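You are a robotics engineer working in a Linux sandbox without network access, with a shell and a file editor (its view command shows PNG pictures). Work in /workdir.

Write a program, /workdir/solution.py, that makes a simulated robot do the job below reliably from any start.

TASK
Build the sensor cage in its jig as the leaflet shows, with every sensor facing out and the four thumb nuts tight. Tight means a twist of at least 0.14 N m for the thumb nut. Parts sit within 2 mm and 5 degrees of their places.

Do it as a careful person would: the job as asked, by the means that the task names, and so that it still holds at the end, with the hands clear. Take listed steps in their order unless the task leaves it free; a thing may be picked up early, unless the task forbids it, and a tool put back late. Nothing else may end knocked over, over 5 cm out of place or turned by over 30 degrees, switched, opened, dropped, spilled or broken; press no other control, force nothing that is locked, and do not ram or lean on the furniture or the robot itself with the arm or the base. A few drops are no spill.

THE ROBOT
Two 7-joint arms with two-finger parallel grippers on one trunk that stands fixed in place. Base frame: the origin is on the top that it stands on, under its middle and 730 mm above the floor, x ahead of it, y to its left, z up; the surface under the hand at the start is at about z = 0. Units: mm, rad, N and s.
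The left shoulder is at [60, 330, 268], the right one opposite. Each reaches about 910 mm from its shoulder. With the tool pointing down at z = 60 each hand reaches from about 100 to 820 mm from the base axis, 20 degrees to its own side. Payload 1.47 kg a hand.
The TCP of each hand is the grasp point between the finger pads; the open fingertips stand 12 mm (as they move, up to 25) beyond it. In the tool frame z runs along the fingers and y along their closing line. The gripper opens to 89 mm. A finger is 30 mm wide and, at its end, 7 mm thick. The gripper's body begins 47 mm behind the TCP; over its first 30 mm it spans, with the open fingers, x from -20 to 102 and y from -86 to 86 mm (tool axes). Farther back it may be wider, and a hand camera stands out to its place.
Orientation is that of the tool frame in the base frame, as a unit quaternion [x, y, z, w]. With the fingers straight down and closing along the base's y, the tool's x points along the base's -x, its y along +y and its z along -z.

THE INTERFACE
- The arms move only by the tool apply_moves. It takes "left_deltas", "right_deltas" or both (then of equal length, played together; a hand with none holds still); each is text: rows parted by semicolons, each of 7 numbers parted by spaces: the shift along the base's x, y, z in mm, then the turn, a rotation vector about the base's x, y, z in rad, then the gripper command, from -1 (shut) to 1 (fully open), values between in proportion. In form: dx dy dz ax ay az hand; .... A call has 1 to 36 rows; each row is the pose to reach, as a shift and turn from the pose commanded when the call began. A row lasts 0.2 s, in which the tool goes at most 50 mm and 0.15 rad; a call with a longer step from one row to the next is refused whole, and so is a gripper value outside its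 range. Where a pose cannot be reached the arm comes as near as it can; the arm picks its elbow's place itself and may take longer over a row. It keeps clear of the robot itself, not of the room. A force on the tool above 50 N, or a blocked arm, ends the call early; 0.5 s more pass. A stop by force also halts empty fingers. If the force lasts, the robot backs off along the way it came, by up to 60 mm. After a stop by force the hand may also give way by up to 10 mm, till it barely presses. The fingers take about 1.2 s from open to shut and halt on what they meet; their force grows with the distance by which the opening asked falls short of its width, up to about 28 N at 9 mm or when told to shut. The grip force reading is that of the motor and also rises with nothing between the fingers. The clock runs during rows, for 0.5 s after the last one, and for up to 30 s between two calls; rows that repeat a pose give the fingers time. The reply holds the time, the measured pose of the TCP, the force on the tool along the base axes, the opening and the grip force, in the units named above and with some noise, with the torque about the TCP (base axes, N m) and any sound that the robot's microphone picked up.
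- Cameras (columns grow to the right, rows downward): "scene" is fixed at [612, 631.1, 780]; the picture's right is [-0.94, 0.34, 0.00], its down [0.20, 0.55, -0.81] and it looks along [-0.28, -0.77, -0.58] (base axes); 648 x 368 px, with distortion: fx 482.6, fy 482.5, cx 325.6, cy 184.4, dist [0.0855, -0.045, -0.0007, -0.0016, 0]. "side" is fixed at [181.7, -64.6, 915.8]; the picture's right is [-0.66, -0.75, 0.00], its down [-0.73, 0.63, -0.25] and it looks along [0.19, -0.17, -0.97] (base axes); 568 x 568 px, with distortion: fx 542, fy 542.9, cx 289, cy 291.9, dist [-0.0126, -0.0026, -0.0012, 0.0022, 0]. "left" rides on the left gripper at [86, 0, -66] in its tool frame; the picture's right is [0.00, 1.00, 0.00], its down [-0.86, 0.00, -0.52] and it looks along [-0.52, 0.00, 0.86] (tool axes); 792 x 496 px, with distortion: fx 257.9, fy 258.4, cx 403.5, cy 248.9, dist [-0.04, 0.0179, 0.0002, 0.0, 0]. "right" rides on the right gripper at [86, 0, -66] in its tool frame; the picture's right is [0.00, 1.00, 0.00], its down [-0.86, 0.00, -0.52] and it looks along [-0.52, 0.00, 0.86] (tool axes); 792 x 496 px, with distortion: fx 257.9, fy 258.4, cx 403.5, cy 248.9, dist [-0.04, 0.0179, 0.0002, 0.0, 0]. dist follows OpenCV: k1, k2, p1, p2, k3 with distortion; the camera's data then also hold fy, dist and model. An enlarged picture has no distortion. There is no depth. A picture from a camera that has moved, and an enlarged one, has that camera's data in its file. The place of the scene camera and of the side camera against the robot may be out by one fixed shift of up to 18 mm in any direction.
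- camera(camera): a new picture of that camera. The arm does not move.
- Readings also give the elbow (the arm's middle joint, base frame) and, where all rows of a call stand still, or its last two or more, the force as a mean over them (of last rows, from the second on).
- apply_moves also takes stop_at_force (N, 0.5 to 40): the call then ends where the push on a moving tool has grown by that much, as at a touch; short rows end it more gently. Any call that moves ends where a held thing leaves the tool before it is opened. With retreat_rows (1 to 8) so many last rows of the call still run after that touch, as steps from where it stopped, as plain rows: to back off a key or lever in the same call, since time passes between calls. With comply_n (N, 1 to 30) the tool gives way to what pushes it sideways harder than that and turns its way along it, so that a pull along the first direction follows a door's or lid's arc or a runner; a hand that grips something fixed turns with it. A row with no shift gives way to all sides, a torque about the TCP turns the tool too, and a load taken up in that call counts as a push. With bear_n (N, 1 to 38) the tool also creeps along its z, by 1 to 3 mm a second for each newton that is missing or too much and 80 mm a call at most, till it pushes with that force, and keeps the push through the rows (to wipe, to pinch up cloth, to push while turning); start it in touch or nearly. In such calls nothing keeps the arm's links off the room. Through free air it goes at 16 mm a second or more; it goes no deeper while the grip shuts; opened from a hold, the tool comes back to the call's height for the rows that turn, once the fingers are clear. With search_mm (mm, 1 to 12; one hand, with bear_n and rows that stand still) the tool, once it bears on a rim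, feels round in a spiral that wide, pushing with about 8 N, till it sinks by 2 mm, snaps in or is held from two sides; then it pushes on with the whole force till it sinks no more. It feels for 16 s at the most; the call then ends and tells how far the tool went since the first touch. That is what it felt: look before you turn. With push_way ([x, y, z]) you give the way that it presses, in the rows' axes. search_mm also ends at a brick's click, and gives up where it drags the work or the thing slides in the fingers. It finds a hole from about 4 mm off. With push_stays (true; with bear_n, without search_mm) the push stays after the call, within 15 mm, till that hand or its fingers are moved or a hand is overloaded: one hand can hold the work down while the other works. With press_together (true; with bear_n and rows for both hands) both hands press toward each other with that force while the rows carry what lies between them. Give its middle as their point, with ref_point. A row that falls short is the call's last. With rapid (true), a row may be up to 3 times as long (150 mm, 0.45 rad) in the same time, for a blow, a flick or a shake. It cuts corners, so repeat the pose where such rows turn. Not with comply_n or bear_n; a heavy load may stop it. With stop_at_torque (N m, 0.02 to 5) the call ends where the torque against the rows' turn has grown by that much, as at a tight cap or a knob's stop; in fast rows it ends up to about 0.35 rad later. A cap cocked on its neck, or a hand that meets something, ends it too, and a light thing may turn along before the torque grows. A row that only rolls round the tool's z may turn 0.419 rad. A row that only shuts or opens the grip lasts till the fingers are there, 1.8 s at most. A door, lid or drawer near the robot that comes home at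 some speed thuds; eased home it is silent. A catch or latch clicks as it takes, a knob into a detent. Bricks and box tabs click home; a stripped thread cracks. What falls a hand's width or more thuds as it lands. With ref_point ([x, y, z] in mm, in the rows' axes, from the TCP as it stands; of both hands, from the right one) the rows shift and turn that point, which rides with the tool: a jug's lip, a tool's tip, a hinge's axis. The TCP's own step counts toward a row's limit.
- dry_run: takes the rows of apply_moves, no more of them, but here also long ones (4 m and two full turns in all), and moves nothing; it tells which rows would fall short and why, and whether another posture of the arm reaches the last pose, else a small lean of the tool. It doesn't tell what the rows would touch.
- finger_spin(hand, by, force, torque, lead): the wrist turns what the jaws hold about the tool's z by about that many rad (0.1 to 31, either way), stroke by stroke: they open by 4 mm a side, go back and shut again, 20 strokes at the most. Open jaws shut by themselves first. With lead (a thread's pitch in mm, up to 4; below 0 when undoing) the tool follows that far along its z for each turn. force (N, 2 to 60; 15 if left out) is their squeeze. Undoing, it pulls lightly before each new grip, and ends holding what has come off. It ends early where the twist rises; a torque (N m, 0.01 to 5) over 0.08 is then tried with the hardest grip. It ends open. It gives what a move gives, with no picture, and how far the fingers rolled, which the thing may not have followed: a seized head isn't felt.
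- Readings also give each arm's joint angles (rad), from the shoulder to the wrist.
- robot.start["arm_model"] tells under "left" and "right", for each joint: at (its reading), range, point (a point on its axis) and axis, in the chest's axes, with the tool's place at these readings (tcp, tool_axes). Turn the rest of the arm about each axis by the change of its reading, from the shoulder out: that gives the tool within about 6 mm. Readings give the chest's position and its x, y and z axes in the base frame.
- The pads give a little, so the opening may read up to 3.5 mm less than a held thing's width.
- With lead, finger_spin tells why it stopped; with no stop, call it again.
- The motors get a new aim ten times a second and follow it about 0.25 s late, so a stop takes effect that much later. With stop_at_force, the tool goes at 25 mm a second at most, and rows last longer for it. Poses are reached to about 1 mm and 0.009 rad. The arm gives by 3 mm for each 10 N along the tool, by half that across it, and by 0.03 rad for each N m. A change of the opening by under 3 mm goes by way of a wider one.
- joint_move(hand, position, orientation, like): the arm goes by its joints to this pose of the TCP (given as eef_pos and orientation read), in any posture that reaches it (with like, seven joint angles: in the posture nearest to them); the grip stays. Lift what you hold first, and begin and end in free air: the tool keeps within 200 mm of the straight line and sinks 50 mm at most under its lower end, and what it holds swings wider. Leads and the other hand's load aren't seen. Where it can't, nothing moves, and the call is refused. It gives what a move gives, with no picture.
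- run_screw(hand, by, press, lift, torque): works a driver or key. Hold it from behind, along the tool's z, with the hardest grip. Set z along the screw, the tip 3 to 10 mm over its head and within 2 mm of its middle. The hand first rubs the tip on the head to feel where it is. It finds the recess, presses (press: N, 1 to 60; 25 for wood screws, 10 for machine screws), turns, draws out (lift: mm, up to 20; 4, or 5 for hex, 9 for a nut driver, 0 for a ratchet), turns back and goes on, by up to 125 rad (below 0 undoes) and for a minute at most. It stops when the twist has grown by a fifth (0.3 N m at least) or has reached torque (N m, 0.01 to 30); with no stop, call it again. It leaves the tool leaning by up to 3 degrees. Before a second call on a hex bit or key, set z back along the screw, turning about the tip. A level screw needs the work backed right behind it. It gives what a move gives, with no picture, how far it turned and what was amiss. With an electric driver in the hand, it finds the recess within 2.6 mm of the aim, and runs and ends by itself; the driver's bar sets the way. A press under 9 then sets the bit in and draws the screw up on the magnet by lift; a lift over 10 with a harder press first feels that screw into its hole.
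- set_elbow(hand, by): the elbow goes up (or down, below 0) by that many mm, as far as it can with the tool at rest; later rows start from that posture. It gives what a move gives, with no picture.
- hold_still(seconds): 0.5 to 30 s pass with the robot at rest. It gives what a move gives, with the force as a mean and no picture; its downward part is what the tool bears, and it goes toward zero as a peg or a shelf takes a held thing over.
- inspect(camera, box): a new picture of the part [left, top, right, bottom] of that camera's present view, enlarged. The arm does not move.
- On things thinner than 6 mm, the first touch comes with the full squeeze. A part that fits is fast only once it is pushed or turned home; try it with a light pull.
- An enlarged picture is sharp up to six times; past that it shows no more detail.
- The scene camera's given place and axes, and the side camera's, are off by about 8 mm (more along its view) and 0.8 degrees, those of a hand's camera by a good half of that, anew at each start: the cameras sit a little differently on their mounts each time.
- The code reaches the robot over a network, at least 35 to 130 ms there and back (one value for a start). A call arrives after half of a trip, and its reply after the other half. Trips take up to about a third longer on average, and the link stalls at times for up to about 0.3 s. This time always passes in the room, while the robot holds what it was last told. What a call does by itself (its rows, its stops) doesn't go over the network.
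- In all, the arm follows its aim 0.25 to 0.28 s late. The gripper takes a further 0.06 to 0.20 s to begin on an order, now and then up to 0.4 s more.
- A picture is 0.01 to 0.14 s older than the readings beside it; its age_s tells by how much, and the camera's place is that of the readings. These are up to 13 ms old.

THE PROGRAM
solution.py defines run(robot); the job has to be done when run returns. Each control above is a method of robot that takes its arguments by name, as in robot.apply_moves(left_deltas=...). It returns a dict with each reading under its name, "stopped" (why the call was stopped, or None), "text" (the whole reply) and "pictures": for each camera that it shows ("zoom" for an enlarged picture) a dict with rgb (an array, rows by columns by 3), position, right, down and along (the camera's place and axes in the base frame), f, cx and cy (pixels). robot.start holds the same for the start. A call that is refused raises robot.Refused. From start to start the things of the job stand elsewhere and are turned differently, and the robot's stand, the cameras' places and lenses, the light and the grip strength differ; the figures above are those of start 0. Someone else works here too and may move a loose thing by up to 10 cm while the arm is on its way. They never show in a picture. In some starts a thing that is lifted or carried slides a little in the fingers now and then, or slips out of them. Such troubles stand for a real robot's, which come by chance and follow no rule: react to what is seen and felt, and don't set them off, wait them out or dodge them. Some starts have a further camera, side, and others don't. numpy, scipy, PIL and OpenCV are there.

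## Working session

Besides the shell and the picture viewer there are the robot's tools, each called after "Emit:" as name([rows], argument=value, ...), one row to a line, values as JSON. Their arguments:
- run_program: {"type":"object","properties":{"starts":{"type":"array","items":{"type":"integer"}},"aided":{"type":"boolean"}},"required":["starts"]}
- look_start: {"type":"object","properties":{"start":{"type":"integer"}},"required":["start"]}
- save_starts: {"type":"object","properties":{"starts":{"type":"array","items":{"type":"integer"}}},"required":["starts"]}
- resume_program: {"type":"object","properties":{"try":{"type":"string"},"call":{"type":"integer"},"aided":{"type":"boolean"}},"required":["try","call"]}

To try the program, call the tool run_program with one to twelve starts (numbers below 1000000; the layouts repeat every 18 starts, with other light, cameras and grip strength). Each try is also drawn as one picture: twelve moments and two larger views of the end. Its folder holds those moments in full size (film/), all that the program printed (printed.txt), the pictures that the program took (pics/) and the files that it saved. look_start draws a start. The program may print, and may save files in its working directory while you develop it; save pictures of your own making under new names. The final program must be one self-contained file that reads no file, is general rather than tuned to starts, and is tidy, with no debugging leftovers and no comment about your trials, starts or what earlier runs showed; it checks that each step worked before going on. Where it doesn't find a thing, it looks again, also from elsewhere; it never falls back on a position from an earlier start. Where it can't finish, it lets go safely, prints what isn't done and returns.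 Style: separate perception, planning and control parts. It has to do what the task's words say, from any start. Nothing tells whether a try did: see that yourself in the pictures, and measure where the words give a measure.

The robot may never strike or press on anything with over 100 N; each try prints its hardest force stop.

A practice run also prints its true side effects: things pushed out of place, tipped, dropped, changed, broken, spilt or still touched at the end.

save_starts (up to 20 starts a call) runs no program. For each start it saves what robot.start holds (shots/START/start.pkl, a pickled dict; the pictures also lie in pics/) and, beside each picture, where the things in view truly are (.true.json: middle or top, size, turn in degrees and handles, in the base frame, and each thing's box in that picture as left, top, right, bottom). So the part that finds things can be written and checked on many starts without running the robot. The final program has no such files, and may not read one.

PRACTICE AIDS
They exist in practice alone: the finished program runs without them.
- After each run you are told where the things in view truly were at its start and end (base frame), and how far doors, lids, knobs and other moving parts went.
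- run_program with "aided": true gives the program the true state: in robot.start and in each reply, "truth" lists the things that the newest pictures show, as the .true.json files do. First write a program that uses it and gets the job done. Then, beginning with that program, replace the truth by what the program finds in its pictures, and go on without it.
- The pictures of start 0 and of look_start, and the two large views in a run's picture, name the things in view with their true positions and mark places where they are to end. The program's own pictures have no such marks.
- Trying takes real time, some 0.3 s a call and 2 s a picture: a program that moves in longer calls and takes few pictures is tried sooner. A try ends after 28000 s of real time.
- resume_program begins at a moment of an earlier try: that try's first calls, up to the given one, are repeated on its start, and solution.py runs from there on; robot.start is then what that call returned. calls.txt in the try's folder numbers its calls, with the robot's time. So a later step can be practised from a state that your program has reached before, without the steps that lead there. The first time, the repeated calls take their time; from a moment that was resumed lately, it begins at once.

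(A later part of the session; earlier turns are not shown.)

```bash
cd /workdir/dev; cp -r src src_v6; wc -l src/*; ls ../runs | tail -20; cat lg tr build.sh
```

```text
  216 src/a_geometry.py
  112 src/b_parts.py
  242 src/c_perception.py
  233 src/d_search.py
  313 src/e_kinds.py
   73 src/f_kinematics.py
  317 src/g_planner.py
  138 src/h_control.py
  387 src/i_task.py
 2031 total
022_start175
023_start157
024_start13
025_start11
025_start13
025_start26
025_start4
026_start26
027_start157
027_start180
027_start181
027_start182
027_start183
027_start187
027_start188
027_start190
027_start191
027_start192
027_start193
027_start197
#!/bin/bash
# usage: lg run_dir from to [extra exclude]
awk -v a=$2 -v b=$3 '/^[0-9]/{n=$1} n>=a&&n<=b' /workdir/runs/$1/log.txt | grep -v " inspect \| camera ${4:+\|$4}" | sed -E 's/ +/ /g; s/\[ /[/g; s/ \]/]/g; s/; the commanded pose.*//; s/\(right hand\): the force on the tool changed by as much as was asked/F/; s/\{.stop_at_force.: ([0-9.]+)\}/sf\1/; s/>go_to>travel//' | cut -c1-${W:-200}
#!/bin/bash
# usage: tr run before after : summary lines round troubles
grep "TROUBLE\|HUNTED\|PLAN\|LOCATE\|DELIVER\|STEP\|USED\|REFUSED\|finge " /workdir/runs/$1/log.txt | sed -E 's/ +/ /g; s/array//g; s/\[ /[/g; s/ \]/]/g; s/\{.by.*0.8\}//' | grep -B${2:-2} -A${3:-4} TROUBLE | cut -c1-${W:-190}
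#!/bin/bash
# usage: build.sh [extra files]
cd /workdir/dev; cat src/[a-z]_*.py "$@" > /workdir/solution.py; python -m py_compile /workdir/solution.py
```

```bash
cd /workdir/dev; cat src/h_control.py
```

```text
# ======================================================================================
# Control
# ======================================================================================

NUT_TORQUE = 0.22       # N m, well above the 0.14 asked for
HEAVIEST_PART = 1.6     # N; a greater load means that something else hangs on the part


class Dropped(Trouble):
    """The part has left the fingers."""


def between(start, end, share):
    T = pose(rotvec=rotvec_of(end @ inverse(start)) * share) @ start
    T[:3, 3] = start[:3, 3] + (end[:3, 3] - start[:3, 3]) * share
    return T


class Hand:
    """One arm with its gripper. `aim` is the pose commanded, `pose` the one measured."""

    MOST_ROWS = 36
    WIDEST = 89.0

    def __init__(self, robot, name):
        self.robot, self.name, self.arm = robot, name, Kinematics(robot.start, name)
        self.command, self.held_width = 1.0, None
        self.elbow_limit = -math.inf        # the least y of the elbow
        self.note(robot.start)

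    def note(self, reply, aim=None):
        """Takes over the readings of a reply."""
        def reading(key):
            return np.array(reply[f'{self.name}_{key}'], float)

        self.pose = pose(reading('eef_pos'), Rotation.from_quat(reading('orientation')).as_rotvec())
        self.angles, self.elbow = reading('joint angles'), reading('elbow')
        self.opening, self.squeeze = float(reading('width')), float(reading('grasp_force'))
        self.burden = -reading('mean force' if f'{self.name}_mean force' in reply else 'contact_force')[2]
        self.stopped, self.fell_short = reply['stopped'] or '', 'out of reach' in reply['text']
        self.aim = self.pose if aim is None or self.stopped or self.fell_short else aim
        if self.held_width is not None and (self.opening < 0.45 * self.held_width or self.squeeze < 6
                                            or 'left the tool' in self.stopped):
            self.held_width = None
            raise Dropped('it slipped out of the fingers')

    def rows(self, poses):
        rows = [[*(T[:3, 3] - self.aim[:3, 3]), *rotvec_of(T @ inverse(self.aim)), self.command] for T in poses]
        return {f'{self.name}_deltas': '; '.join(' '.join(f'{value:.4f}' for value in row) for row in rows)}

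    def follow(self, poses, **options):
        """Goes through the poses, one a row. Tells whether it got to the last."""
        for start in range(0, len(poses), self.MOST_ROWS):
            part = poses[start:start + self.MOST_ROWS]
            self.note(self.robot.apply_moves(**self.rows(part), **options), part[-1])
            if self.stopped or self.fell_short:
                return False
        return True

    def move(self, target, step=30.0, **options):
        """Goes straight there, `step` mm a row, in stages if the elbow needs watching. Tells whether it arrived."""
        tries = 3
        while tries:
            self.tuck_elbow()
            distance = np.linalg.norm(target[:3, 3] - self.aim[:3, 3])
            share = 50 / distance if distance > 65 and self.elbow[1] < self.elbow_limit + 35 else 1
            count = math.ceil(share * max(distance / step, np.linalg.norm(rotvec_of(target @ inverse(self.aim))) / 0.13, 1))
            poses = [between(self.aim, target, share * (k + 1) / count) for k in range(count)]
            if not self.follow(poses + poses[-1:], **options):
                tries = 0 if self.stopped else tries - 1
            elif share == 1:
                return True
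        return False

    def tuck_elbow(self):
        """Swings the elbow in if it has drifted past its limit; the tool stays where it is."""
        if self.elbow[1] < self.elbow_limit:
            angles, elbows, _ = self.arm.postures(self.aim)
            angles = angles[(elbows[:, 1] > self.elbow_limit + 20) & (self.arm.room(angles).min(1) > 0.02)]
            change = np.abs(angles - self.angles).max(1)
            if change.min(initial=math.inf) < 0.4:
                with contextlib.suppress(self.robot.Refused):
                    self.swing(self.aim, angles[change.argmin()])

    def reach(self, target):
        """Goes straight there through what should be free air, gently enough to feel if it is not."""
        if not self.move(target, 20, stop_at_force=8) or np.linalg.norm(self.pose[:3, 3] - target[:3, 3]) > 4:
            raise Trouble('the hand did not get through')

    def swing(self, target, angles):
        """Goes by the joints."""
        reply = self.robot.joint_move(hand=self.name, position=[float(v) for v in target[:3, 3]],
                                      orientation=[float(v) for v in Rotation.from_matrix(target[:3, :3]).as_quat()],
                                      like=[float(v) for v in angles])
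        self.note(reply, target)
        if self.stopped:
            raise Trouble(f'the arm was {self.stopped}')

    def screw(self, way):
        """Turns the nut between the open fingers, which has `way` mm to go. Tells whether it has come tight."""
        start, opening, lead = self.aim, self.opening, THREAD_PITCH * STROKE / (2 * math.pi)
        for gone in np.arange(lead, way + 4, lead):
            self.note(self.robot.finger_spin(hand=self.name, by=STROKE, force=60, torque=NUT_TORQUE, lead=THREAD_PITCH))
            if 'torque asked for' in self.stopped:
                return True
            if self.stopped:
                self.open(opening)
            if not self.move(raised(start, -min(gone, way))):
                break
        return False

    def set_opening(self, opening):
        """The fingers go there with the next move."""
        self.command, self.held_width = 2 * opening / self.WIDEST - 1, None

    def open(self, opening):
        self.set_opening(opening)
        self.follow([self.aim] * 3)

    def grip(self, width):
        """Shuts on a thing of that width."""
        self.open(0)
        if abs(self.opening - width) > min(3.5, 0.6 * width) or self.squeeze < 8:
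            raise Trouble('the fingers did not shut on it')
        self.held_width = self.opening

    def lift(self):
        """Lifts what it has gripped: straight up, or back the way it came where the arm has no room for that."""
        start = self.aim
        free = self.move(raised(start, 20), 4, stop_at_force=15)
        if self.fell_short:
            free = self.move(drawn_back(self.aim, BACK_OFF), 10, stop_at_force=15)
        self.follow([self.aim] * 4)
        if not free or self.burden > HEAVIEST_PART:
            self.move(start, 4, stop_at_force=8)
            raise Trouble('it does not come away freely')
```

```bash
cd /workdir/dev; cat src/i_task.py
```

```text
# ======================================================================================
# The job
# ======================================================================================

FEELERS = ((0, 0), (0, 0.6), (0, -0.6), (1, 0), (-1, 0), (0, 1.2), (0, -1.2),   # offsets in a seat's frame
           (0, 1.8), (0, -1.8), (2, 0), (-2, 0), (0, 2.4), (0, -2.4))


class Builder:
    PATIENCE = 16       # steps that may go by without a part being fitted

    def __init__(self, robot):
        self.robot = robot
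        self.hand, self.idle_hand = Hand(robot, 'right'), Hand(robot, 'left')
        self.arm = self.hand.arm
        self.eye, self.space = Eye(robot, self.hand), Space(self.arm)
        self.kinds = [Post(), Panel(), Lid(), Nut()]
        self.homes = {kind: [] for kind in self.kinds}      # where the parts were laid out
        self.loose = {kind: [] for kind in self.kinds}      # where they are believed to be, the next one first
        self.lost = {kind: [] for kind in self.kinds}       # where one stood before it slipped, and may again
        self.fitted = {kind: {} for kind in self.kinds}     # by the number of the seat
        self.tight, self.mistaken = set(), []
        self.jig, self.spots, self.load = None, [], NO_LOAD
        self.doubt = None                                   # a place where things may not be as believed

    # ---------------------------------------------------------------- what is where

    def free_seats(self, kind):
        return {number: seat for number, seat in enumerate(kind.seats(self.jig)) if number not in self.fitted[kind]}

    def stand_ins(self, kind, part):
        """Rough solids for the known parts, other than this one."""
        return [solid for other_kind in self.kinds for other in (*self.loose[other_kind], *self.fitted[other_kind].values())
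                if other_kind is not kind or kind.apart(part, other) for solid in placed(other_kind.stand_in, other)]

    def scenery(self, kind, part):
        solids = placed(JIG_STAND_IN, self.jig, HIDES) + self.stand_ins(kind, part)
        return [solid for solid in solids if np.linalg.norm(solid.centre - kind.middle(part)) < 130] + kind.cover(part)

    def is_possible(self, kind, part):
        """Whether a loose part can be there: on the near bench, and neither in the jig's plate nor in a fitted part."""
        middle = kind.middle(part)
        return (middle[0] - self.jig[0, 3] < 232 and JIG_STAND_IN[0].distance(apply(inverse(self.jig), middle)) > 3
                and all(kind.apart(part, other) for other in self.fitted[kind].values()))

    def planner(self, kind, part):
        """A planner for this part, among all the others."""
        self.space.things = placed(JIG_STAND_IN, self.jig) + self.stand_ins(kind, part)
        return Planner(self.space, kind, self.free_seats(kind), self.spots)

    # ---------------------------------------------------------------- getting about

    def rise(self):
        clear = self.space.over(self.hand.aim, self.load)
        if clear[2, 3] > self.hand.aim[2, 3] + 4 and not self.hand.move(clear):
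            raise Trouble('the hand could not rise')

    def travel(self, target, angles):
        self.rise()
        for route in self.space.routes(self.hand.angles, angles, self.load) if angles is not None else ():
            with contextlib.suppress(self.robot.Refused):
                for waypoint in route:
                    self.hand.swing(self.arm.forward(waypoint)[0], waypoint)
                return self.hand.swing(target, angles)
        raise Trouble('the arm found no way there')

    @contextlib.contextmanager
    def trying(self, tool):
        """Notes a pose of the tool that leads to trouble, so that later plans avoid it."""
        try:
            yield
        except Dropped:
            raise
        except Trouble:
            self.space.failed.append(tool)
            raise

    def release(self, opening):
        self.hand.open(opening)
        self.load = NO_LOAD
        self.hand.move(drawn_back(self.hand.aim, BACK_OFF))

    def get_ready(self):
        """Parks the left hand in front of its own shoulder, and brings the right one over the work."""
        left, right = self.idle_hand, self.hand
        left.move(pose(left.arm.shoulder * (1, 1, 0) + (290, 0, 330))
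                  @ upright(0, 0, 0, -left.arm.bearing(left.pose[:3, 3])) @ pose(rotvec=rotvec_of(left.pose)), 45)
        right.open(4)
        angles = np.r_[self.space.visit([tool_at(self.space.hub + 320 * Z, 0)], right.angles)[1][:6], right.angles[6]]
        right.swing(self.arm.forward(angles)[0], angles)

    def stand_clear(self):
        """Lets go of anything held on the first thing below, and takes the hand up and away."""
        if self.hand.held_width is not None:
            self.hand.move(raised(self.hand.aim, -self.hand.aim[2, 3]), 4, stop_at_force=4)
            self.release(min(self.hand.held_width + 12, Hand.WIDEST))
        next(self.ring(self.space.hub, 300, [0]), None)

    # ---------------------------------------------------------------- looking round

    def ring(self, centre, height, bearings):
        """Takes the hand over a place, with the camera at each bearing from straight out that it can get to."""
        for bearing in sorted(bearings, key=lambda bearing: bearing * np.sign(self.hand.angles[6])):
            target = tool_at((*centre[:2], height), self.arm.bearing(centre) + bearing)
            with contextlib.suppress(Trouble):
                self.travel(target, self.space.visit([target], self.hand.angles)[1])
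                yield bearing

    def look_round(self, centre, height=310, bearings=np.arange(-2.5, 2.6, 1.0)):
        views = [self.eye.wide() for _ in self.ring(centre, height, bearings)]
        if len(views) < 2:
            raise Trouble('the hand could not look round')
        return views

    def survey(self, views):
        """The bench round the jig as seen from above."""
        top = TopView(views, self.jig[:2, 3] - (380, 340), self.jig[:2, 3] + (250, 380), 2.0)
        self.spots = free_spots(top, self.jig, self.arm.shoulder)
        return top

    def measure_jig(self, near):
        """Finds the exact place of the jig and of the camera on its mount. Gives wide views of the bench."""
        eye, self.space.middle = self.eye, near
        views = self.look_round(self.space.hub)
        seen = sight_jig(views, near, 110)
        if len(seen) < 2:
            raise Trouble('the jig was not seen again')
        wide, sightings = zip(*seen)
        jig, eye.mount, _ = calibrate(wide, sightings[0], np.eye(4), (4, 3, 2, 1.5), sightings)
        outline = apply(jig, list(itertools.product((-56, 56), (-56, 56), (SOCKET_FLOOR, BOLT_TOP))))
        close = []
        for height, bearings in ((260, (-1, 1)), (175, (-2, 0, 2))):
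            close += [eye.close(outline) for _ in self.ring(self.arm.outward(jig[:3, 3], 240), height, bearings)]
        jig, eye.mount, support = calibrate(close, jig, eye.mount, (2, 1, 0.6, 0.4))
        if support < 0.55:
            raise Trouble('the jig could not be measured')
        self.jig, self.space.middle, self.hand.elbow_limit = jig, jig[:3, 3], jig[1, 3] - ELBOW_ROOM - 10
        for view in views:
            view.mount = eye.mount
        return views

    def take_stock(self):
        """Finds the jig, from other places if need be, and then the parts round it."""
        hub = self.space.hub
        for shift, height in (((0, 0), 310), ((-30, -60), 270), ((40, 90), 270), ((0, 0), 240)):
            try:
                centre = self.arm.outward(hub + (*shift, 0), 270)
                seen = sight_jig(self.look_round(centre, height, (-2.1, 0, 2.1)), centre, 280)
                if seen:
                    top = self.survey(self.measure_jig(seen[0][1][:3, 3]))
                    break
            except Trouble as trouble:
                print(f'Looking again: {trouble}.')
        else:
            raise Trouble('the jig was not found')
        for kind in self.kinds:
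            guesses = [guess for guess in kind.guesses(top) if gap(guess, self.jig) > 70]
            self.homes[kind] = guesses[:len(self.free_seats(kind))]
            self.loose[kind] = list(self.homes[kind])

    def hunt(self, kind, place):
        """Looks round a place for the parts of this kind that are not yet fitted, however they lie."""
        self.hand.move(raised(self.hand.aim, max(0.0, 240 - self.hand.aim[2, 3])))
        self.hand.open(4)
        views = self.look_round(self.space.vantage(place), 240)
        top, seats = self.survey(views), self.free_seats(kind).values()
        leads = [*kind.leads(top, self.homes[kind]), *((part, STRAY_SLACK) for part in (*self.loose[kind], *seats))]
        scans = [scan(views, kind.shape, guess, slack, kind.cover(guess)) for guess, slack in leads]
        sightings = [(0.5, part) for part in self.loose[kind]] + [(0.48, part) for part in self.lost[kind]]
        for _, part in distinct([found for found in scans if self.is_possible(kind, found[1])], kind)[:12]:
            support, part = kind.refine(views, part, (2, 1.2), self.scenery(kind, part))
            sightings.append((kind.merit(support, part, top), part))
        sightings = [(merit - 0.12 * sum(not kind.apart(part, other) for other in self.mistaken), part) for merit, part in sightings]
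        parts = [part for merit, part in distinct(sightings, kind) if merit > 0.35][:len(seats)]
        self.loose[kind] = sorted(parts, key=lambda part: np.linalg.norm(kind.middle(part)[:2] - place[:2]))

    def examine(self, kind, guess):
        """Looks closely from two sides. Gives the part's pose and the views."""
        pickup, views = self.planner(kind, guess).easiest(guess, self.hand.angles), []
        if pickup.tool is not None:
            for look, angles in self.space.looks(drawn_back(pickup.tool, BACK_OFF), pickup.angles, kind.look_turn):
                with contextlib.suppress(Trouble), self.trying(look):
                    self.travel(look, angles)
                    views.append(self.eye.close(kind.bounds(guess, max(kind.slack) + 4)))
        support, part = kind.locate(views, guess, self.scenery(kind, guess)) if views else (0, None)
        if support < 0.45:
            self.mistaken.append(guess)
            raise Trouble('it is not where it was expected')
        return kind.oriented(views, part), views

    # ---------------------------------------------------------------- picking

    def approach(self, kind, views, pickup):
        """Brings the open fingers round the part, after a last look. Gives the part's pose."""
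        hand, pinch, part, scenery = self.hand, pickup.pinch, pickup.part, self.scenery(kind, pickup.part)
        self.travel(self.space.over(drawn_back(pickup.tool, BACK_OFF)), pickup.angles)
        hand.set_opening(pinch.opening)
        hand.reach(drawn_back(pickup.tool, BACK_OFF))
        view = self.eye.close(kind.bounds(part, 6))
        support, seen = kind.refine([view], part, (2.5, 1.2, 0.6), scenery)
        if support < 0.3:
            raise Trouble('it is no longer there')
        part = kind.straightened(kind.refine([*views, view], part, (2, 1, 0.6), scenery)[1])
        grasp = part @ inverse(pickup.part) @ pickup.tool
        hand.move(drawn_back(grasp, BACK_OFF - 10))
        hand.move(grasp, 4, stop_at_force=6)
        if np.linalg.norm(hand.pose[:3, 3] - grasp[:3, 3]) > (6 if hand.stopped else 4):
            if hand.fell_short:
                self.doubt = None
            hand.move(drawn_back(grasp, BACK_OFF))
            raise Trouble('the fingers did not get there')
        if pinch.floor == 0:
            hand.move(raised(hand.aim, -6), 1, stop_at_force=3)
        return part

    def pick(self, kind, views, pickup):
        """Takes up the part; gives its pose in the tool's frame."""
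        hand, pinch = self.hand, pickup.pinch
        part = self.approach(kind, views, pickup)
        try:
            hand.grip(pinch.width)
            hold = squeezed(inverse(hand.pose) @ part, pinch)
            self.load = kind.bounds(hold)
            hand.lift()
        except Trouble:
            self.release(pinch.opening)
            raise
        self.rise()
        return self.in_hand(kind, hold)

    def in_hand(self, kind, hold):
        """The part's pose in the tool's frame, corrected if it has moved in the fingers."""
        part = self.hand.pose @ hold
        view = self.eye.close(np.vstack([kind.bounds(part, 10), kind.bounds(raised(part, -kind.slide))]))
        support, seen = kind.in_fingers(view, hold)
        if support > 0.45 and np.linalg.norm(kind.bounds(seen) - kind.bounds(hold), axis=1).max() > 2.5:
            hold = seen
        self.load = kind.bounds(hold)
        return hold

    # ---------------------------------------------------------------- placing

    def set_down(self, goal):
        self.hand.move(raised(goal, 25), 10, stop_at_force=4)
        self.hand.move(raised(goal, -1), 1.5, stop_at_force=4)

    def enter(self, kind, seat, hold):
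        """Feels round for the way into the seat. Gives the goal of the tool as corrected by that, or None."""
        hand, goal = self.hand, seat @ inverse(hold)
        hand.move(raised(goal, self.hand.aim[2, 3] - goal[2, 3]))
        hand.reach(raised(goal, kind.entry + 20))
        if not hand.move(raised(goal, kind.entry + 4), 2, stop_at_force=5):     # it hangs lower than it was seen to
            goal = raised(goal, hand.pose[2, 3] - goal[2, 3] - kind.entry)
        for offset in FEELERS:
            aim = pose(seat[:3, :2] @ offset) @ goal
            hand.move(raised(aim, kind.entry + 4), 3)
            hand.move(raised(aim, kind.entry - 6), 0.7, stop_at_force=5)
            if hand.pose[2, 3] - goal[2, 3] < kind.entry - kind.way_in:
                return aim
        return None

    def push_home(self, kind, goal, delivery):
        """Takes a part that has entered its seat as far as the hand is to take it. Tells whether it can be let go."""
        hand, short = self.hand, delivery.let_go[2, 3] - delivery.part[2, 3]
        if isinstance(kind, Nut):
            hand.follow([wound(hand.aim, delivery.part, angle) for angle in np.linspace(0, FIRST_TURN, 7)])
            return True
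        if short > 1:
            return hand.move(raised(goal, short), 4, stop_at_force=12)
        if kind.entry < 20 or hand.move(raised(goal, 8), 4, stop_at_force=12):
            hand.move(raised(goal, -4), 1, stop_at_force=10)
        return hand.pose[2, 3] - goal[2, 3] < max(3, kind.entry - 25)

    def insert(self, kind, hold, delivery):
        for _ in range(2):
            hold = self.in_hand(kind, hold)
            self.rise()
            goal = self.enter(kind, delivery.part, hold)
            if goal is not None and self.push_home(kind, goal, delivery):
                return
            self.rise()
        raise Trouble('it does not go in')

    def deliver(self, kind, planner, hold, pinch):
        """Takes the part to a seat or sets it aside; gives its pose there."""
        delivery = planner.delivery(self.hand.pose @ hold, self.hand.pose, pinch, self.hand.angles)
        if delivery.part is None:
            raise Trouble('there is nowhere to take it')
        goal = delivery.let_go @ inverse(hold)
        with self.trying(goal):
            self.travel(self.space.over(goal, self.load), delivery.angles)
            if delivery.seat is None:
                self.set_down(goal)
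            else:
                self.insert(kind, hold, delivery)
        return delivery.part

    def carry(self, kind, part, views):
        """Takes a part on towards its seat, or back if that fails. Gives its new pose."""
        planner = self.planner(kind, part)
        pickup = planner.plan(kind.straightened(part), self.hand.angles)[1]
        if pickup is None:
            self.mistaken.append(part)
            raise Trouble('there is no way to carry it')
        with self.trying(pickup.tool):
            hold = self.pick(kind, views, pickup)
        try:
            part = self.deliver(kind, planner, hold, pickup.pinch)
        except Dropped:
            raise
        except Trouble as trouble:
            print(f'Putting the {kind.name} back: {trouble}.')
            self.travel(self.space.over(pickup.tool, self.load), pickup.angles)
            self.set_down(pickup.tool)
        self.release(pickup.pinch.opening)
        return part

    def tighten(self, kind, seat, way, views):
        """Runs a nut that is `way` mm over its seat down the bolt till the twist is reached."""
        pickup = self.planner(kind, seat).twist(raised(seat, way), self.hand.angles)
        if pickup.tool is None:
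            raise Trouble('there is no room to turn it')
        with self.trying(pickup.tool):
            self.approach(kind, views, pickup)
            tight = self.hand.screw(max(way, 0.0))
            self.release(pickup.pinch.opening)
            if not tight:
                raise Trouble('it does not come tight')

    # ---------------------------------------------------------------- step by step

    def step(self, kind):
        """Looks at the next part: notes it as fitted if it is, and takes it further if not."""
        guess = self.loose[kind].pop(0)
        self.doubt = kind.middle(guess)
        part, views = self.examine(kind, guess)
        seat, place = min(self.free_seats(kind).items(), key=lambda seat: gap(seat[1], part))
        if kind.sits(part, place) and (not isinstance(kind, Nut) or seat in self.tight):
            self.fitted[kind][seat] = part
        elif isinstance(kind, Nut) and kind.sits(part, place, kind.entry + 2):
            self.loose[kind].insert(0, place)
            self.tighten(kind, place, part[2, 3] - place[2, 3], views)
            self.tight.add(seat)
        else:
            self.loose[kind].insert(0, part)
            self.loose[kind][0] = self.carry(kind, part, views)
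        self.doubt = None

    def fit_all(self, kind):
        elsewhere = itertools.cycle(apply(self.jig, np.c_[np.vstack([(0, 0), circle(170, sides=5)]), np.zeros(6)]))
        patience = self.PATIENCE
        while self.free_seats(kind):
            if not patience:
                raise Trouble(f'a {kind.name} could not be fitted')
            done = len(self.fitted[kind])
            try:
                if self.doubt is not None or not self.loose[kind]:
                    place, self.doubt = next(elsewhere) if self.doubt is None else self.doubt, None
                    self.hunt(kind, place)
                else:
                    self.step(kind)
            except Dropped:
                print(f'A {kind.name} slipped out of the fingers.')
                self.load, self.doubt = NO_LOAD, self.hand.pose[:3, 3]
                self.lost[kind] = [self.loose[kind].pop(0)]
            except (Trouble, self.robot.Refused) as trouble:
                print(f'Trouble with a {kind.name}: {trouble}.')
                if self.hand.held_width is not None:
                    self.stand_clear()
            patience = patience - 1 if len(self.fitted[kind]) == done else self.PATIENCE

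    def build(self):
        try:
            self.get_ready()
            self.take_stock()
            for kind in self.kinds:
                self.fit_all(kind)
            print('The cage is built and its four thumb nuts are tight.')
        except (Trouble, self.robot.Refused) as trouble:
            counts = ', '.join(f'{len(kind.seats(np.eye(4))) - len(self.fitted[kind])} x {kind.name}' for kind in self.kinds)
            print(f'Not finished: {trouble}. Still to be fitted: {counts}.')
        with contextlib.suppress(Trouble, self.robot.Refused):
            self.stand_clear()


def run(robot):
    Builder(robot).build()
```

```bash
cd /workdir/dev; cat src/g_planner.py src/f_kinematics.py
```

```text
# ======================================================================================
# Planning: ways of the hand
# ======================================================================================

PALM_SOLIDS = palm_solids()
PALM = Shape(PALM_SOLIDS, 12).points
NO_LOAD = np.zeros((0, 3))
WRIST_RADIUS = 80.0
ELBOW_ROOM = 180.0      # how far past the middle of the work the elbow may go, to the arm's own side
STROKE = 1.6            # how far the hand turns in one stroke on a nut
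FIRST_TURN = 0.5        # how far it turns a nut to start it on its thread


@functools.lru_cache(None)
def finger_points(opening):
    return Shape(finger_solids(opening, LIGHT), 5).points


def drawn_back(tool, distance):
    return tool @ pose((0, 0, -distance))


def wrist_side(angles):
    """The way the wrist is bent. It is +1 for carrying, as it can only change while the hand is empty."""
    return np.sign(angles[..., 5])


def crowding(clearance, berth):
    """The cost of coming nearer to something than `berth`; infinite at a touch."""
    return np.where(clearance < 0.5, math.inf, 3 * np.clip(1 - clearance / berth, 0, 1) ** 2)


class Space:
    """Keeps the arm off known things, and its bulk from the room beyond the work."""

    def __init__(self, kinematics):
        self.arm = kinematics
        self.own_body = [cone(*kinematics.shoulder[:2], 0, 330, 62, 62, sides=16), cone(0, 0, 0, 500, 45, 45, sides=12)]
        self.middle = kinematics.shoulder * (1, 1, 0) + (280, 100, 0)
        self.things, self.failed = [], []

    @property
    def hub(self):
        """A place where the wrist has room to turn all round."""
        return self.arm.outward(self.middle, 300)

    def vantage(self, point):
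        """A place near the point over which the hand can turn all round."""
        bearing, radius = np.clip(self.arm.bearing(point), -1.2, 1.1), np.linalg.norm((point - self.arm.shoulder)[:2])
        point = self.arm.shoulder * (1, 1, 0) + np.clip(radius, 250, 560) * upright(0, 0, 0, bearing)[:3, 0]
        excess = np.clip((point - self.middle) * (1, -1, 0), 0, None) * (1, -1, 0)
        return self.arm.outward(point - excess * max(0.0, 1 - 130 / (self.beyond(point) + 1e-6)), 250)

    @property
    def top(self):
        return max([BOLT_TOP] + [solid.edges[..., 2].max() for solid in self.things])

    def over(self, tool, load=NO_LOAD):
        """The pose raised straight up till hand and load clear all things."""
        hand = apply(tool, np.vstack([PALM, finger_points(30)]))[:, 2].min() - 45
        return raised(tool, max(0.0, self.top - apply(tool, load)[:, 2].min(initial=hand + 35) + 35))

    def beyond(self, points):
        """How far the points lie past the middle of the work, ahead and to the arm's own side."""
        return np.linalg.norm(np.clip((points - self.middle) * (1, -1, 0), 0, None), axis=-1)

    def near(self, points, margin):
        centre = points.mean(0)
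        reach = np.linalg.norm(points - centre, axis=1).max() + margin
        return [solid for solid in self.things if np.linalg.norm(solid.centre - centre) < reach + solid.radius]

    def risk(self, tool, opening=30):
        """The cost of having the hand at this pose."""
        palm, fingers = apply(tool, PALM), apply(tool, finger_points(opening))
        cost = (max(0, self.beyond(palm).max() - 230) / 50) ** 2 + crowding(palm[:, 2].min() - 8, 25)
        cost += crowding(min(solid.distance(palm).min() for solid in self.own_body), 40) + crowding(fingers[:, 2].min() + 4, 1)
        near = self.near(palm, 18)
        if near:
            tips = apply(inverse(tool), np.vstack([solid.upper for solid in near]))
            gaps = [solid.distance(palm).min() for solid in near] + [solid.distance(tips).min() for solid in PALM_SOLIDS]
            cost += crowding(min(gaps) - 3, 15)
        cost += crowding(min([solid.distance(fingers).min() for solid in self.near(fingers, 6)], default=99), 6)
        for other in self.failed:
            (x, y, z), distance = np.diag(inverse(other) @ tool)[:3], np.linalg.norm(other[:3, 3] - tool[:3, 3])
            cost += 2 * (3 + x) * y ** 6 * z ** 16 if distance < 20 else 0
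        return cost

    def strains(self, tool):
        """The postures for this pose of the tool, and how awkward each is."""
        angles, elbows, wrists = self.arm.postures(tool)
        room = self.arm.room(angles)
        good = (room.min(1) > 0.02) & (angles[:, 4] > -2)
        angles, elbows, wrists, room = angles[good], elbows[good], wrists[good], room[good]
        inside = elbows[:, 1] - self.arm.shoulder[1]
        cost = (((inside - np.clip(inside, min(10, self.middle[1] - self.arm.shoulder[1] - 100), 110)) / 45) ** 2
                + (np.clip(self.middle[1] - ELBOW_ROOM - elbows[:, 1], 0, None) / 8) ** 2
                + 0.7 * angles[:, 2] ** 2 + 0.7 * angles[:, 4] ** 2 + 40 * np.clip(-0.95 - angles[:, 1], 0, None) ** 2
                + 40 * np.sum(np.clip(0.25 - room, 0, None) ** 2, 1) + 3 * np.clip(0.5 - room[:, 6], 0, None)
                + (np.clip(self.beyond(wrists) + WRIST_RADIUS - 260, 0, None) / 30) ** 2
                + crowding(wrists[:, 2] - WRIST_RADIUS - 10, 40))
        palm = apply(tool, PALM) - self.arm.shoulder
        palm = palm[np.linalg.norm(palm, axis=1) < 160]
        if len(palm):   # the shoulder's housing stands out to one side, along the axis of the second joint
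            along = np.outer(palm[:, 1], np.cos(angles[:, 0])) - np.outer(palm[:, 0], np.sin(angles[:, 0]))
            nearest = np.clip(along, 0, 70)
            cost += crowding(np.sqrt((palm ** 2).sum(1)[:, None] - nearest * (2 * along - nearest)).min(0) - 60, 20)
        if len(wrists) and wrists[:, 2].min() < self.top + WRIST_RADIUS + 20:
            for solid in self.things:
                cost += crowding(solid.distance(wrists) - WRIST_RADIUS, 20)
        return angles[cost < 40], cost[cost < 40]

    def visit(self, poses, start, wrist=None):
        """(cost, first joint angles) for going through the poses in one posture, coming from `start`."""
        angles, cost = self.strains(poses[0])
        if wrist is not None:
            cost = np.where(wrist_side(angles) == wrist, cost, math.inf)
        for tool in poses[1:]:
            later, strain = self.strains(tool)
            if not len(later) or not len(angles):
                return math.inf, None
            jump = np.abs(angles[:, None, :6] - later[:, :6]).max(2)
            jump = np.maximum(jump, np.abs(angles[:, None, 6] - later[:, 6]) / 2.5)
            cost = np.hypot(cost, (strain + jump ** 2 + np.where(jump > 1.1, math.inf, 0)).min(1))
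        cost = cost + 0.15 * np.abs(angles[:, 6] - start[6]) + 0.5 * np.abs(angles[:, 4] - start[4])
        return (cost.min(), angles[cost.argmin()]) if cost.min(initial=math.inf) < math.inf else (math.inf, None)

    def is_clear(self, postures, load):
        """Whether the way by the joints keeps as clear of everything as its ends do."""
        body, measures = np.vstack([PALM, finger_points(30)[::5], load]), []
        for start, end in zip(postures, postures[1:]):
            for angles in np.linspace(start, end, 12):
                tool, joints = self.arm.forward(angles)
                points = apply(tool, body)
                measures.append((280 - max(self.beyond(points).max(), self.beyond(joints[5]) + WRIST_RADIUS),
                                 min(solid.distance(points).min() for solid in self.own_body) - 25,
                                 points[:, 2].min() - self.top - 20, joints[3, 1] - self.middle[1] + ELBOW_ROOM + 10))
        return bool((np.min(measures, 0) > np.minimum(np.minimum(measures[0], measures[-1]), 0) - 5).all())

    def routes(self, start, goal, load):
        """Lists of postures to go through on the way, the shortest first. Detours lead towards the hub."""
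        over_hub = tool_at(self.hub + 280 * Z, self.arm.bearing(self.hub))
        hubs = [self.visit([over_hub], np.zeros(7), wrist_side(end))[1] for end in (start, goal)]
        for shares in ((0, 0), (0.4, 0), (0, 0.4), (0.4, 0.4), (1, 0), (0, 1), (1, 1)):
            route = [np.r_[(end + share * (hub - end))[:6], end[6]]
                     for end, hub, share in zip((start, goal), hubs, shares) if share]
            if shares == (1, 1) or (wrist_side(start) == wrist_side(goal) and self.is_clear([start, *route, goal], load)):
                yield route

    def looks(self, tool, start, best_turn):
        """Two (pose, joint angles) with the camera swung to either side of where it is at this pose."""
        chosen = []
        for sign in (-1, 1):
            options = []
            for turn, back in itertools.product((0.1, 0.35, 0.7, 1.1, 1.5, 2.0), (0, 80)):
                look = self.over(drawn_back(tool, back) @ upright(0, 0, 0, sign * turn))
                cost, angles = self.visit([look], start, 1)
                options.append((cost + self.risk(look) + 2 * (turn - best_turn) ** 2 + back / 80, look, angles))
            chosen.append(min(options, key=first))
        return [(look, angles) for cost, look, angles in chosen if cost < math.inf]


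# ======================================================================================
# Planning: where to take hold of a part, and where to take it
# ======================================================================================

class Pickup(NamedTuple):
    cost: float
    part: np.ndarray = None
    tool: np.ndarray = None
    pinch: Pinch = None
    angles: np.ndarray = None


class Delivery(NamedTuple):
    cost: float
    part: np.ndarray = None     # the pose in which the part is to end
    seat: int = None            # the number of its seat, or None if it is only set aside
    let_go: np.ndarray = None   # its pose when the fingers open, from which it settles by its weight
    angles: np.ndarray = None


LEANS = (0.0, 0.3, -0.3, 0.55, -0.55, 0.8, -0.8, -1.05)     # above zero: towards the camera
BACK_OFF = 50.0
REGRASP_COST = 7.0


def grasps(kind, part):
    """Ways to take hold of the part from above, as they would be with nothing else around."""
    floor = kind.foot(part)
    highest = max(apply(part, pinch.point)[2] for pinch in kind.pinches)
    for pinch in kind.pinches:
        point, closing = apply(part, pinch.point), part[:3, :3] @ pinch.closing
        down = unit(closing * closing[2] - Z)
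        if down[2] > -0.35 or point[2] < highest - 30:
            continue
        depth = min(pinch.depth, (point[2] - floor - pinch.floor - abs(closing[2]) * (pinch.opening / 2 + 4)) / -down[2])
        for across, lean in itertools.product((closing, -closing), LEANS if depth >= min(pinch.depth, 2.5) else ()):
            frame = np.vstack([np.c_[np.cross(across, down), across, down, point], (0, 0, 0, 1)])
            sin, cos = abs(math.sin(lean)), math.cos(lean)
            from_corner = min(PAD_WIDTH / 2, depth / (sin + cos)) if lean else PAD_WIDTH / 2
            on_pad = np.array((np.sign(lean) * (PAD_WIDTH / 2 - from_corner), 0,
                               finger_reach(pinch.width) - (depth - from_corner * sin) / cos))
            cost = pinch.cost + 4 * abs(lean) + 6 * abs(closing[2]) + (highest - point[2]) / 6
            yield Pickup(cost, part, frame @ pose(rotvec=(0, -lean, 0)) @ pose(-on_pad), pinch)


def wound(tool, nut, angle):
    """The pose of the tool after it has turned a nut clockwise."""
    return turn_about(nut[:3, 3], -angle * Z) @ tool


def lean_of(tool):
    return math.acos(np.clip(-tool[2, 2], -1, 1))


def stops_from(rest):
    """How often a part that was set aside like this may be set aside again."""
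    return 0 if stands(rest) else 1


class Planner:
    """Brings a part to a seat, or first sets it aside in a pose from which that is easier."""

    def __init__(self, space, kind, seats, spots):
        self.space, self.kind = space, kind
        self.seats = [Delivery(kind.reserve(seat), seating, number)
                      for number, seat in seats.items() for seating in kind.seatings(seat)]
        self.rests = [Delivery(REGRASP_COST + cost, rest) for cost, spot in spots for rest in kind.rests(spot)]
        self.rests += [Delivery(REGRASP_COST, prop) for seat in seats.values() for prop in kind.props(seat)]
        self.onward_costs = {}

    def pickups(self, part, start):
        """(least cost, pickup) for the pickups that work, roughly the best first."""
        space, own = self.space, placed(self.kind.stand_in, part)
        for grasp in sorted((grasp for twin in self.kind.twins(part) for grasp in grasps(self.kind, twin)), key=first):
            body = apply(grasp.tool, np.vstack([PALM, finger_points(grasp.pinch.opening)]))
            cost = space.risk(grasp.tool, grasp.pinch.opening) + crowding(min(solid.distance(body).min() for solid in own), 1)
            if cost < math.inf:
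                effort, angles = space.visit([space.over(drawn_back(grasp.tool, BACK_OFF)), grasp.tool], start, 1)
                if angles is not None:
                    yield grasp.cost, grasp._replace(cost=grasp.cost + cost + effort, angles=angles)

    def easiest(self, part, start):
        best = Pickup(math.inf)
        for least, pickup in self.pickups(part, start):
            if least > best.cost:
                break
            best = min(best, pickup, key=first)
        return best

    def twist(self, nut, start):
        """The best way to take hold of a nut on its bolt, from straight above and with room for a stroke."""
        best = Pickup(math.inf)
        for grasp in (grasp for twin in self.kind.twins(nut) for grasp in grasps(self.kind, twin) if lean_of(grasp.tool) < 0.01):
            poses = [grasp.tool, wound(grasp.tool, nut, STROKE)]
            cost, angles = self.space.visit([self.space.over(drawn_back(grasp.tool, BACK_OFF)), *poses], start)
            cost += np.mean([self.space.risk(tool, grasp.pinch.opening) for tool in poses])
            best = min(best, grasp._replace(cost=cost, angles=angles), key=first)
        return best

    def letting_go(self, target, hold, pinch):
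        """(cost, pose of the tool) for letting go of a part so that it ends at the target."""
        kind, goal = self.kind, target.part @ inverse(hold)
        if target.seat is None:
            tip = min(lean_of(goal), kind.topple(target.part))
            goal = turn_about(kind.middle(target.part), unit(np.cross(Z, goal[:3, 2])) * tip) @ goal
            goal = raised(goal, kind.foot(target.part) - kind.foot(goal @ hold))
            fall = max(0.0, 2 - apply(goal, finger_points(pinch.opening))[:, 2].min())
            return (tip + fall / 3 if fall < 15 else math.inf), raised(goal, fall)
        if pinch.width == PANEL_WIDTH:
            slide = min(np.arange(5, kind.entry - 20, 4), key=lambda slide: self.space.risk(raised(goal, slide), pinch.opening) + slide / 40)
            return slide / 20, raised(goal, slide)
        return 0.0, goal

    def delivery(self, part, tool, pinch, start, limit=math.inf, stops=2):
        """The best place for a part held like this, if there is one that costs less than the limit."""
        space, best, hold = self.space, Delivery(limit), inverse(tool) @ part
        options = []
        for target in (self.seats if pinch.firm else []) + [rest for rest in self.rests if stops_from(rest.part) < stops]:
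            if target.cost < limit and lean_of(target.part @ inverse(hold)) < 1.6:
                cost, goal = self.letting_go(target, hold, pinch)
                options.append((target.cost + cost + gap(goal, tool) / 200 + 3 * lean_of(goal), target, goal))
        for cost, target, goal in sorted(options, key=first):
            if cost >= best.cost:
                break
            is_started = target.seat is not None and isinstance(self.kind, Nut)
            poses = [goal, wound(goal, target.part, FIRST_TURN)] if is_started else [goal]
            cost += np.mean([space.risk(tool_pose, pinch.opening) for tool_pose in poses])
            if cost < best.cost:
                effort, angles = space.visit([space.over(goal, self.kind.bounds(hold)), *poses], start, 1)
                cost += effort
                cost += self.onward(target.part, angles) if cost < best.cost and target.seat is None else 0
                if cost < best.cost:
                    best = target._replace(cost=cost, let_go=goal @ hold, angles=angles)
        return best

    def onward(self, rest, start):
        """What it will cost to go on from a pose in which the part is set aside."""
        key = tuple(np.round(np.r_[self.kind.middle(rest), rest[:3, 2]], 1))
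        if key not in self.onward_costs:
            self.onward_costs[key] = self.plan(rest, start, 40, stops_from(rest))[0]
        return self.onward_costs[key]

    def plan(self, part, start, limit=math.inf, stops=2):
        """(cost, pickup) of the best way to go on with this part; the pickup is None if there is none."""
        best = self.plan(part, start, limit, stops - 1) if stops else (limit, None)
        for least, pickup in self.pickups(part, start):
            if least + (REGRASP_COST if stops else 1) > best[0]:
                break
            if pickup.cost + (REGRASP_COST if stops else 1) > best[0]:
                continue
            delivery = self.delivery(pickup.part, pickup.tool, pickup.pinch, pickup.angles, best[0] - pickup.cost, stops)
            if delivery.part is not None:
                best = pickup.cost + delivery.cost, pickup
        return best


# ======================================================================================
# Planning: postures of the arm
# ======================================================================================

def tool_at(position, side):
    """Fingers down, with the camera towards the bearing `side`."""
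    return upright(*position, side) @ pose(rotvec=(math.pi, 0, 0))


def about(axis, angles):
    return Rotation.from_euler(axis, angles[:, None]).as_matrix()


class Kinematics:
    """An arm whose joints, when it stands straight up, turn about z and y by turns."""

    def __init__(self, start, name):
        model = start['arm_model'][name]
        self.rest, self.limits = np.array(model['at']), np.array(model['range'])
        chest = pose(start['chest position'])
        chest[:3, :3] = np.transpose(start['chest axes'])
        self.axes, self.points = unit(np.array(model['axis']) @ chest[:3, :3].T), apply(chest, model['point'])
        self.tool = pose(model['tcp'])
        self.tool[:3, :3] = np.transpose(model['tool_axes'])
        self.tool = chest @ self.tool
        tool, (self.shoulder, _, _, elbow, _, wrist, _) = self.forward(np.zeros(7))
        self.upper_arm, self.forearm, self.hand = elbow - self.shoulder, wrist - elbow, pose(-wrist) @ tool

    def forward(self, angles):
        """The tool's pose, and a point on each joint's axis."""
        T, points = np.eye(4), []
        for axis, point, turn in zip(self.axes, self.points, angles - self.rest):
            points.append(apply(T, point))
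            T = T @ turn_about(point, axis * turn)
        return T @ self.tool, np.array(points)

    def postures(self, target):
        """Joint angles, elbows and wrists for a pose of the tool, in small steps of the last joint."""
        q7 = np.tile(np.linspace(*self.limits[6], 360), 2)
        hand = target[:3, :3] @ self.hand[:3, :3].T @ about('z', -q7)
        wrists = target[:3, 3] - hand @ self.hand[:3, 3]
        reach = np.einsum('nji,nj->ni', hand, wrists - self.shoulder)
        upper, fore = (complex(link[2], link[0]) for link in (self.upper_arm, self.forearm))
        in_hand = reach[:, 2] + 1j * reach[:, 0]
        with np.errstate(invalid='ignore'):
            bend = np.arccos(((reach ** 2).sum(1) - abs(upper) ** 2 - abs(fore) ** 2) / (2 * abs(upper * fore)))
            q4 = np.angle(upper / fore) + bend
            in_forearm = upper * np.exp(-1j * q4) + fore
            q6 = wrap(np.repeat([1, -1], 360) * np.arccos(in_forearm.real / np.abs(in_hand)) - np.angle(in_hand))
            q5 = np.arctan2(-reach[:, 1] / in_forearm.imag, (in_hand * np.exp(1j * q6)).imag / in_forearm.imag)
        good = np.isfinite(q5)
        if not good.any():
            return np.zeros((0, 7)), np.zeros((0, 3)), np.zeros((0, 3))
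        q4, q5, q6, q7 = q4[good], q5[good], q6[good], q7[good]
        R = hand[good] @ about('y', -q6) @ about('z', -q5) @ about('y', -q4)
        sign = -np.sign(R[:, 2, 0])
        q1, q3 = np.arctan2(sign * R[:, 1, 2], sign * R[:, 0, 2]), np.arctan2(sign * R[:, 2, 1], -sign * R[:, 2, 0])
        q2 = sign * np.arccos(np.clip(R[:, 2, 2], -1, 1))
        return np.c_[q1, q2, q3, q4, q5, q6, q7], self.shoulder + R @ self.upper_arm, wrists[good]

    def room(self, angles):
        """How far each joint is from the nearer end of its range."""
        return np.minimum(angles - self.limits[:, 0], self.limits[:, 1] - angles)

    def bearing(self, point):
        return math.atan2(point[1] - self.shoulder[1], point[0] - self.shoulder[0])

    def outward(self, point, radius):
        """The point, pushed away from the column to at least that radius."""
        reach = (point - self.shoulder) * (1, 1, 0)
        return point + reach * max(0.0, radius / np.linalg.norm(reach) - 1)
```

```bash
cd /workdir/dev; ./tr 027_start193 6 2 | head -50
```

```text
 LOCATE 60 thumb nut [490, 492] [31.61 -238.44 5.74] yaw 3.7 z [-0.03 0.03 1.] moved [-0.5 -2.57 -4.26] [-1.94 -1.72 3.64] sup 0.89
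 PLAN 8.53 5.32 [31.15 -237.5 31.66] yaw 116.1 up [-13.2 26.88] w 19.3 [0. 0. 7.5] [2.2 -0.74 -0.2 2.74 -0.11 1.69 0.08] 2s
 DELIVER 3.29 seat 1 [192.19 -305.79 88.5] z [0. 0. 1.] tool [192.68 -305.31 120.5] yaw 44.9 up [21.16 21.09] [0.32 -0.74 0.15 2.75 -0.1 1.64 -0.37] off [0. 0. 0.] [0. -0. -0.]
=== STEP thumb nut fitted [0, 3]
 LOCATE 64 thumb nut [521, 523] [192.72 -305.69 99.] yaw -45.1 z [-0. 0. 1.] moved [0.53 0.11 4.5] [-0.09 -0.21 0.] sup 0.96
531 1398s finge tighten  [192.4 -305.1 120.2] F [0.05 -0.06 0.17] T [0. 0. -0.02] w 29.6 0.0 el -382 fingers rolled: 1.588 | strokes: 3
 TROUBLE tighten it does not come tight
 HUNTED thumb nut [192.19 -305.79 94.5] [(([193., -305., 98.]), ([-0., -0., 1.])), (([362., -188., 5.]), ([0., -0., 1.]))] 46s
=== STEP thumb nut fitted [0, 3]
 LOCATE 66 thumb nut [554, 556] [192.37 -305.69 98.31] yaw 104.7 z [-0. -0. 1.] moved [-0.2 -0.26 0.34] [-0.08 0.56 0.] sup 0.90
-- joint_move REFUSED tighten>approach>travel it found no way there; nothing moved [192.19 -305.79 189.71] [1.01 -0.75 -0.45 2.73 2.81 -1.13 -2.71]
 TROUBLE tighten>approach>travel the arm found no way there
 HUNTED thumb nut [192.57 -305.43 97.96] [(([192., -305., 98.]), ([0., -0., 1.])), (([363., -188., 5.]), ([-0., -0., 1.]))] 50s
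=== STEP thumb nut fitted [0, 3]
 LOCATE 67 thumb nut [576, 578] [192.51 -305.72 99.32] yaw 103.5 z [-0.01 -0.01 1.] moved [0.16 -0.33 1.3] [-0.93 -0.82 -0.02] sup 0.89
586 1557s finge tighten  [192.1 -305.8 120.] F [0.12 0.21 0.11] T [-0.01 0. 0.01] w 30.0 0.1 el -375 fingers rolled: 1.606 | strokes: 3
 TROUBLE tighten it does not come tight
 HUNTED thumb nut [192.35 -305.38 98.02] [(([192., -305., 98.]), ([-0. , -0.1, 1.])), (([363., -188., 5.]), ([-0., -0., 1.]))] 57s
=== STEP thumb nut fitted [0, 3]
 LOCATE 69 thumb nut [609, 611] [192.44 -305.68 98.05] yaw 107.4 z [-0.02 -0.02 1.] moved [0.06 -0.42 0.08] [-2. -0.83 0.75] sup 0.88
-- joint_move REFUSED tighten>approach>travel it found no way there; nothing moved [192.19 -305.79 189.71] [0.95 -0.73 -0.42 2.72 2.83 -1.12 -2.37]
 TROUBLE tighten>approach>travel the arm found no way there
 HUNTED thumb nut [192.38 -305.26 97.97] [(([192., -305., 97.]), ([0. , -0.1, 1.])), (([362., -188., 5.]), ([0., -0., 1.]))] 49s
=== STEP thumb nut fitted [0, 3]
 LOCATE 70 thumb nut [631, 633] [192.58 -305.48 97.99] yaw 98.1 z [-0.01 -0.01 1.] moved [0.54 -0.19 0.56] [-2.67 -1.68 -0.05] sup 0.88
641 1717s finge tighten  [192.5 -305.7 118.6] F [0.13 -0.23 -0.29] T [0.02 0.03 0.01] w 29.4 0.0 el -383 fingers rolled: 1.588 | strokes: 3
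 TROUBLE tighten it does not come tight
 HUNTED thumb nut [192.04 -305.29 97.43] [(([192., -306., 97.]), ([0., 0., 1.])), (([363., -188., 5.]), ([-0., -0., 1.]))] 48s
=== STEP thumb nut fitted [0, 3]
 LOCATE 72 thumb nut [664, 666] [192.33 -305.77 97.16] yaw 79.6 z [-0.01 0.02 1.] moved [0.18 -0.07 -0.29] [0.9 -2.34 0.06] sup 0.86
-- joint_move REFUSED tighten>approach>travel it found no way there; nothing moved [192.19 -305.79 189.71] [1.01 -0.75 -0.45 2.73 2.81 -1.13 -2.71]
 TROUBLE tighten>approach>travel the arm found no way there
 HUNTED thumb nut [192.15 -305.7 97.45] [(([192., -306., 97.]), ([0., 0., 1.])), (([363., -188., 5.]), ([0., -0., 1.]))] 45s
=== STEP thumb nut fitted [0, 3]
 LOCATE 73 thumb nut [686, 688] [192.45 -305.7 97.99] yaw 0.0 z [-0.02 0. 1.] moved [0.24 -0.07 0.74] [2.19 -3.47 -72.43] sup 0.90
696 1877s finge tighten  [192.3 -305.5 119.1] F [-0.15 -0.13 -0.04] T [-0.04 -0.01 0.02] w 31.1 0.1 el -376 fingers rolled: 1.588 | strokes: 3
 TROUBLE tighten it does not come tight
 HUNTED thumb nut [192.2 -305.62 97.24] [(([192., -306., 97.]), ([0., 0., 1.])), (([362., -187., 5.]), ([0. , -0.1, 1.]))] 52s
=== STEP thumb nut fitted [0, 3]
 LOCATE 75 thumb nut [719, 721] [192.39 -305.77 97.85] yaw 80.8 z [-0.01 0.01 1.] moved [0.45 -0.12 1.11] [0.66 -1.52 0.02] sup 0.94
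729 1972s finge tighten  [192.2 -305.8 119.8] F [0.03 -0.05 -0.14] T [0.02 -0.01 0.01] w 30.2 0.1 el -371 fingers rolled: 1.606 | strokes: 3
 TROUBLE tighten it does not come tight
 TROUBLE a thumb nut could not be fitted
```

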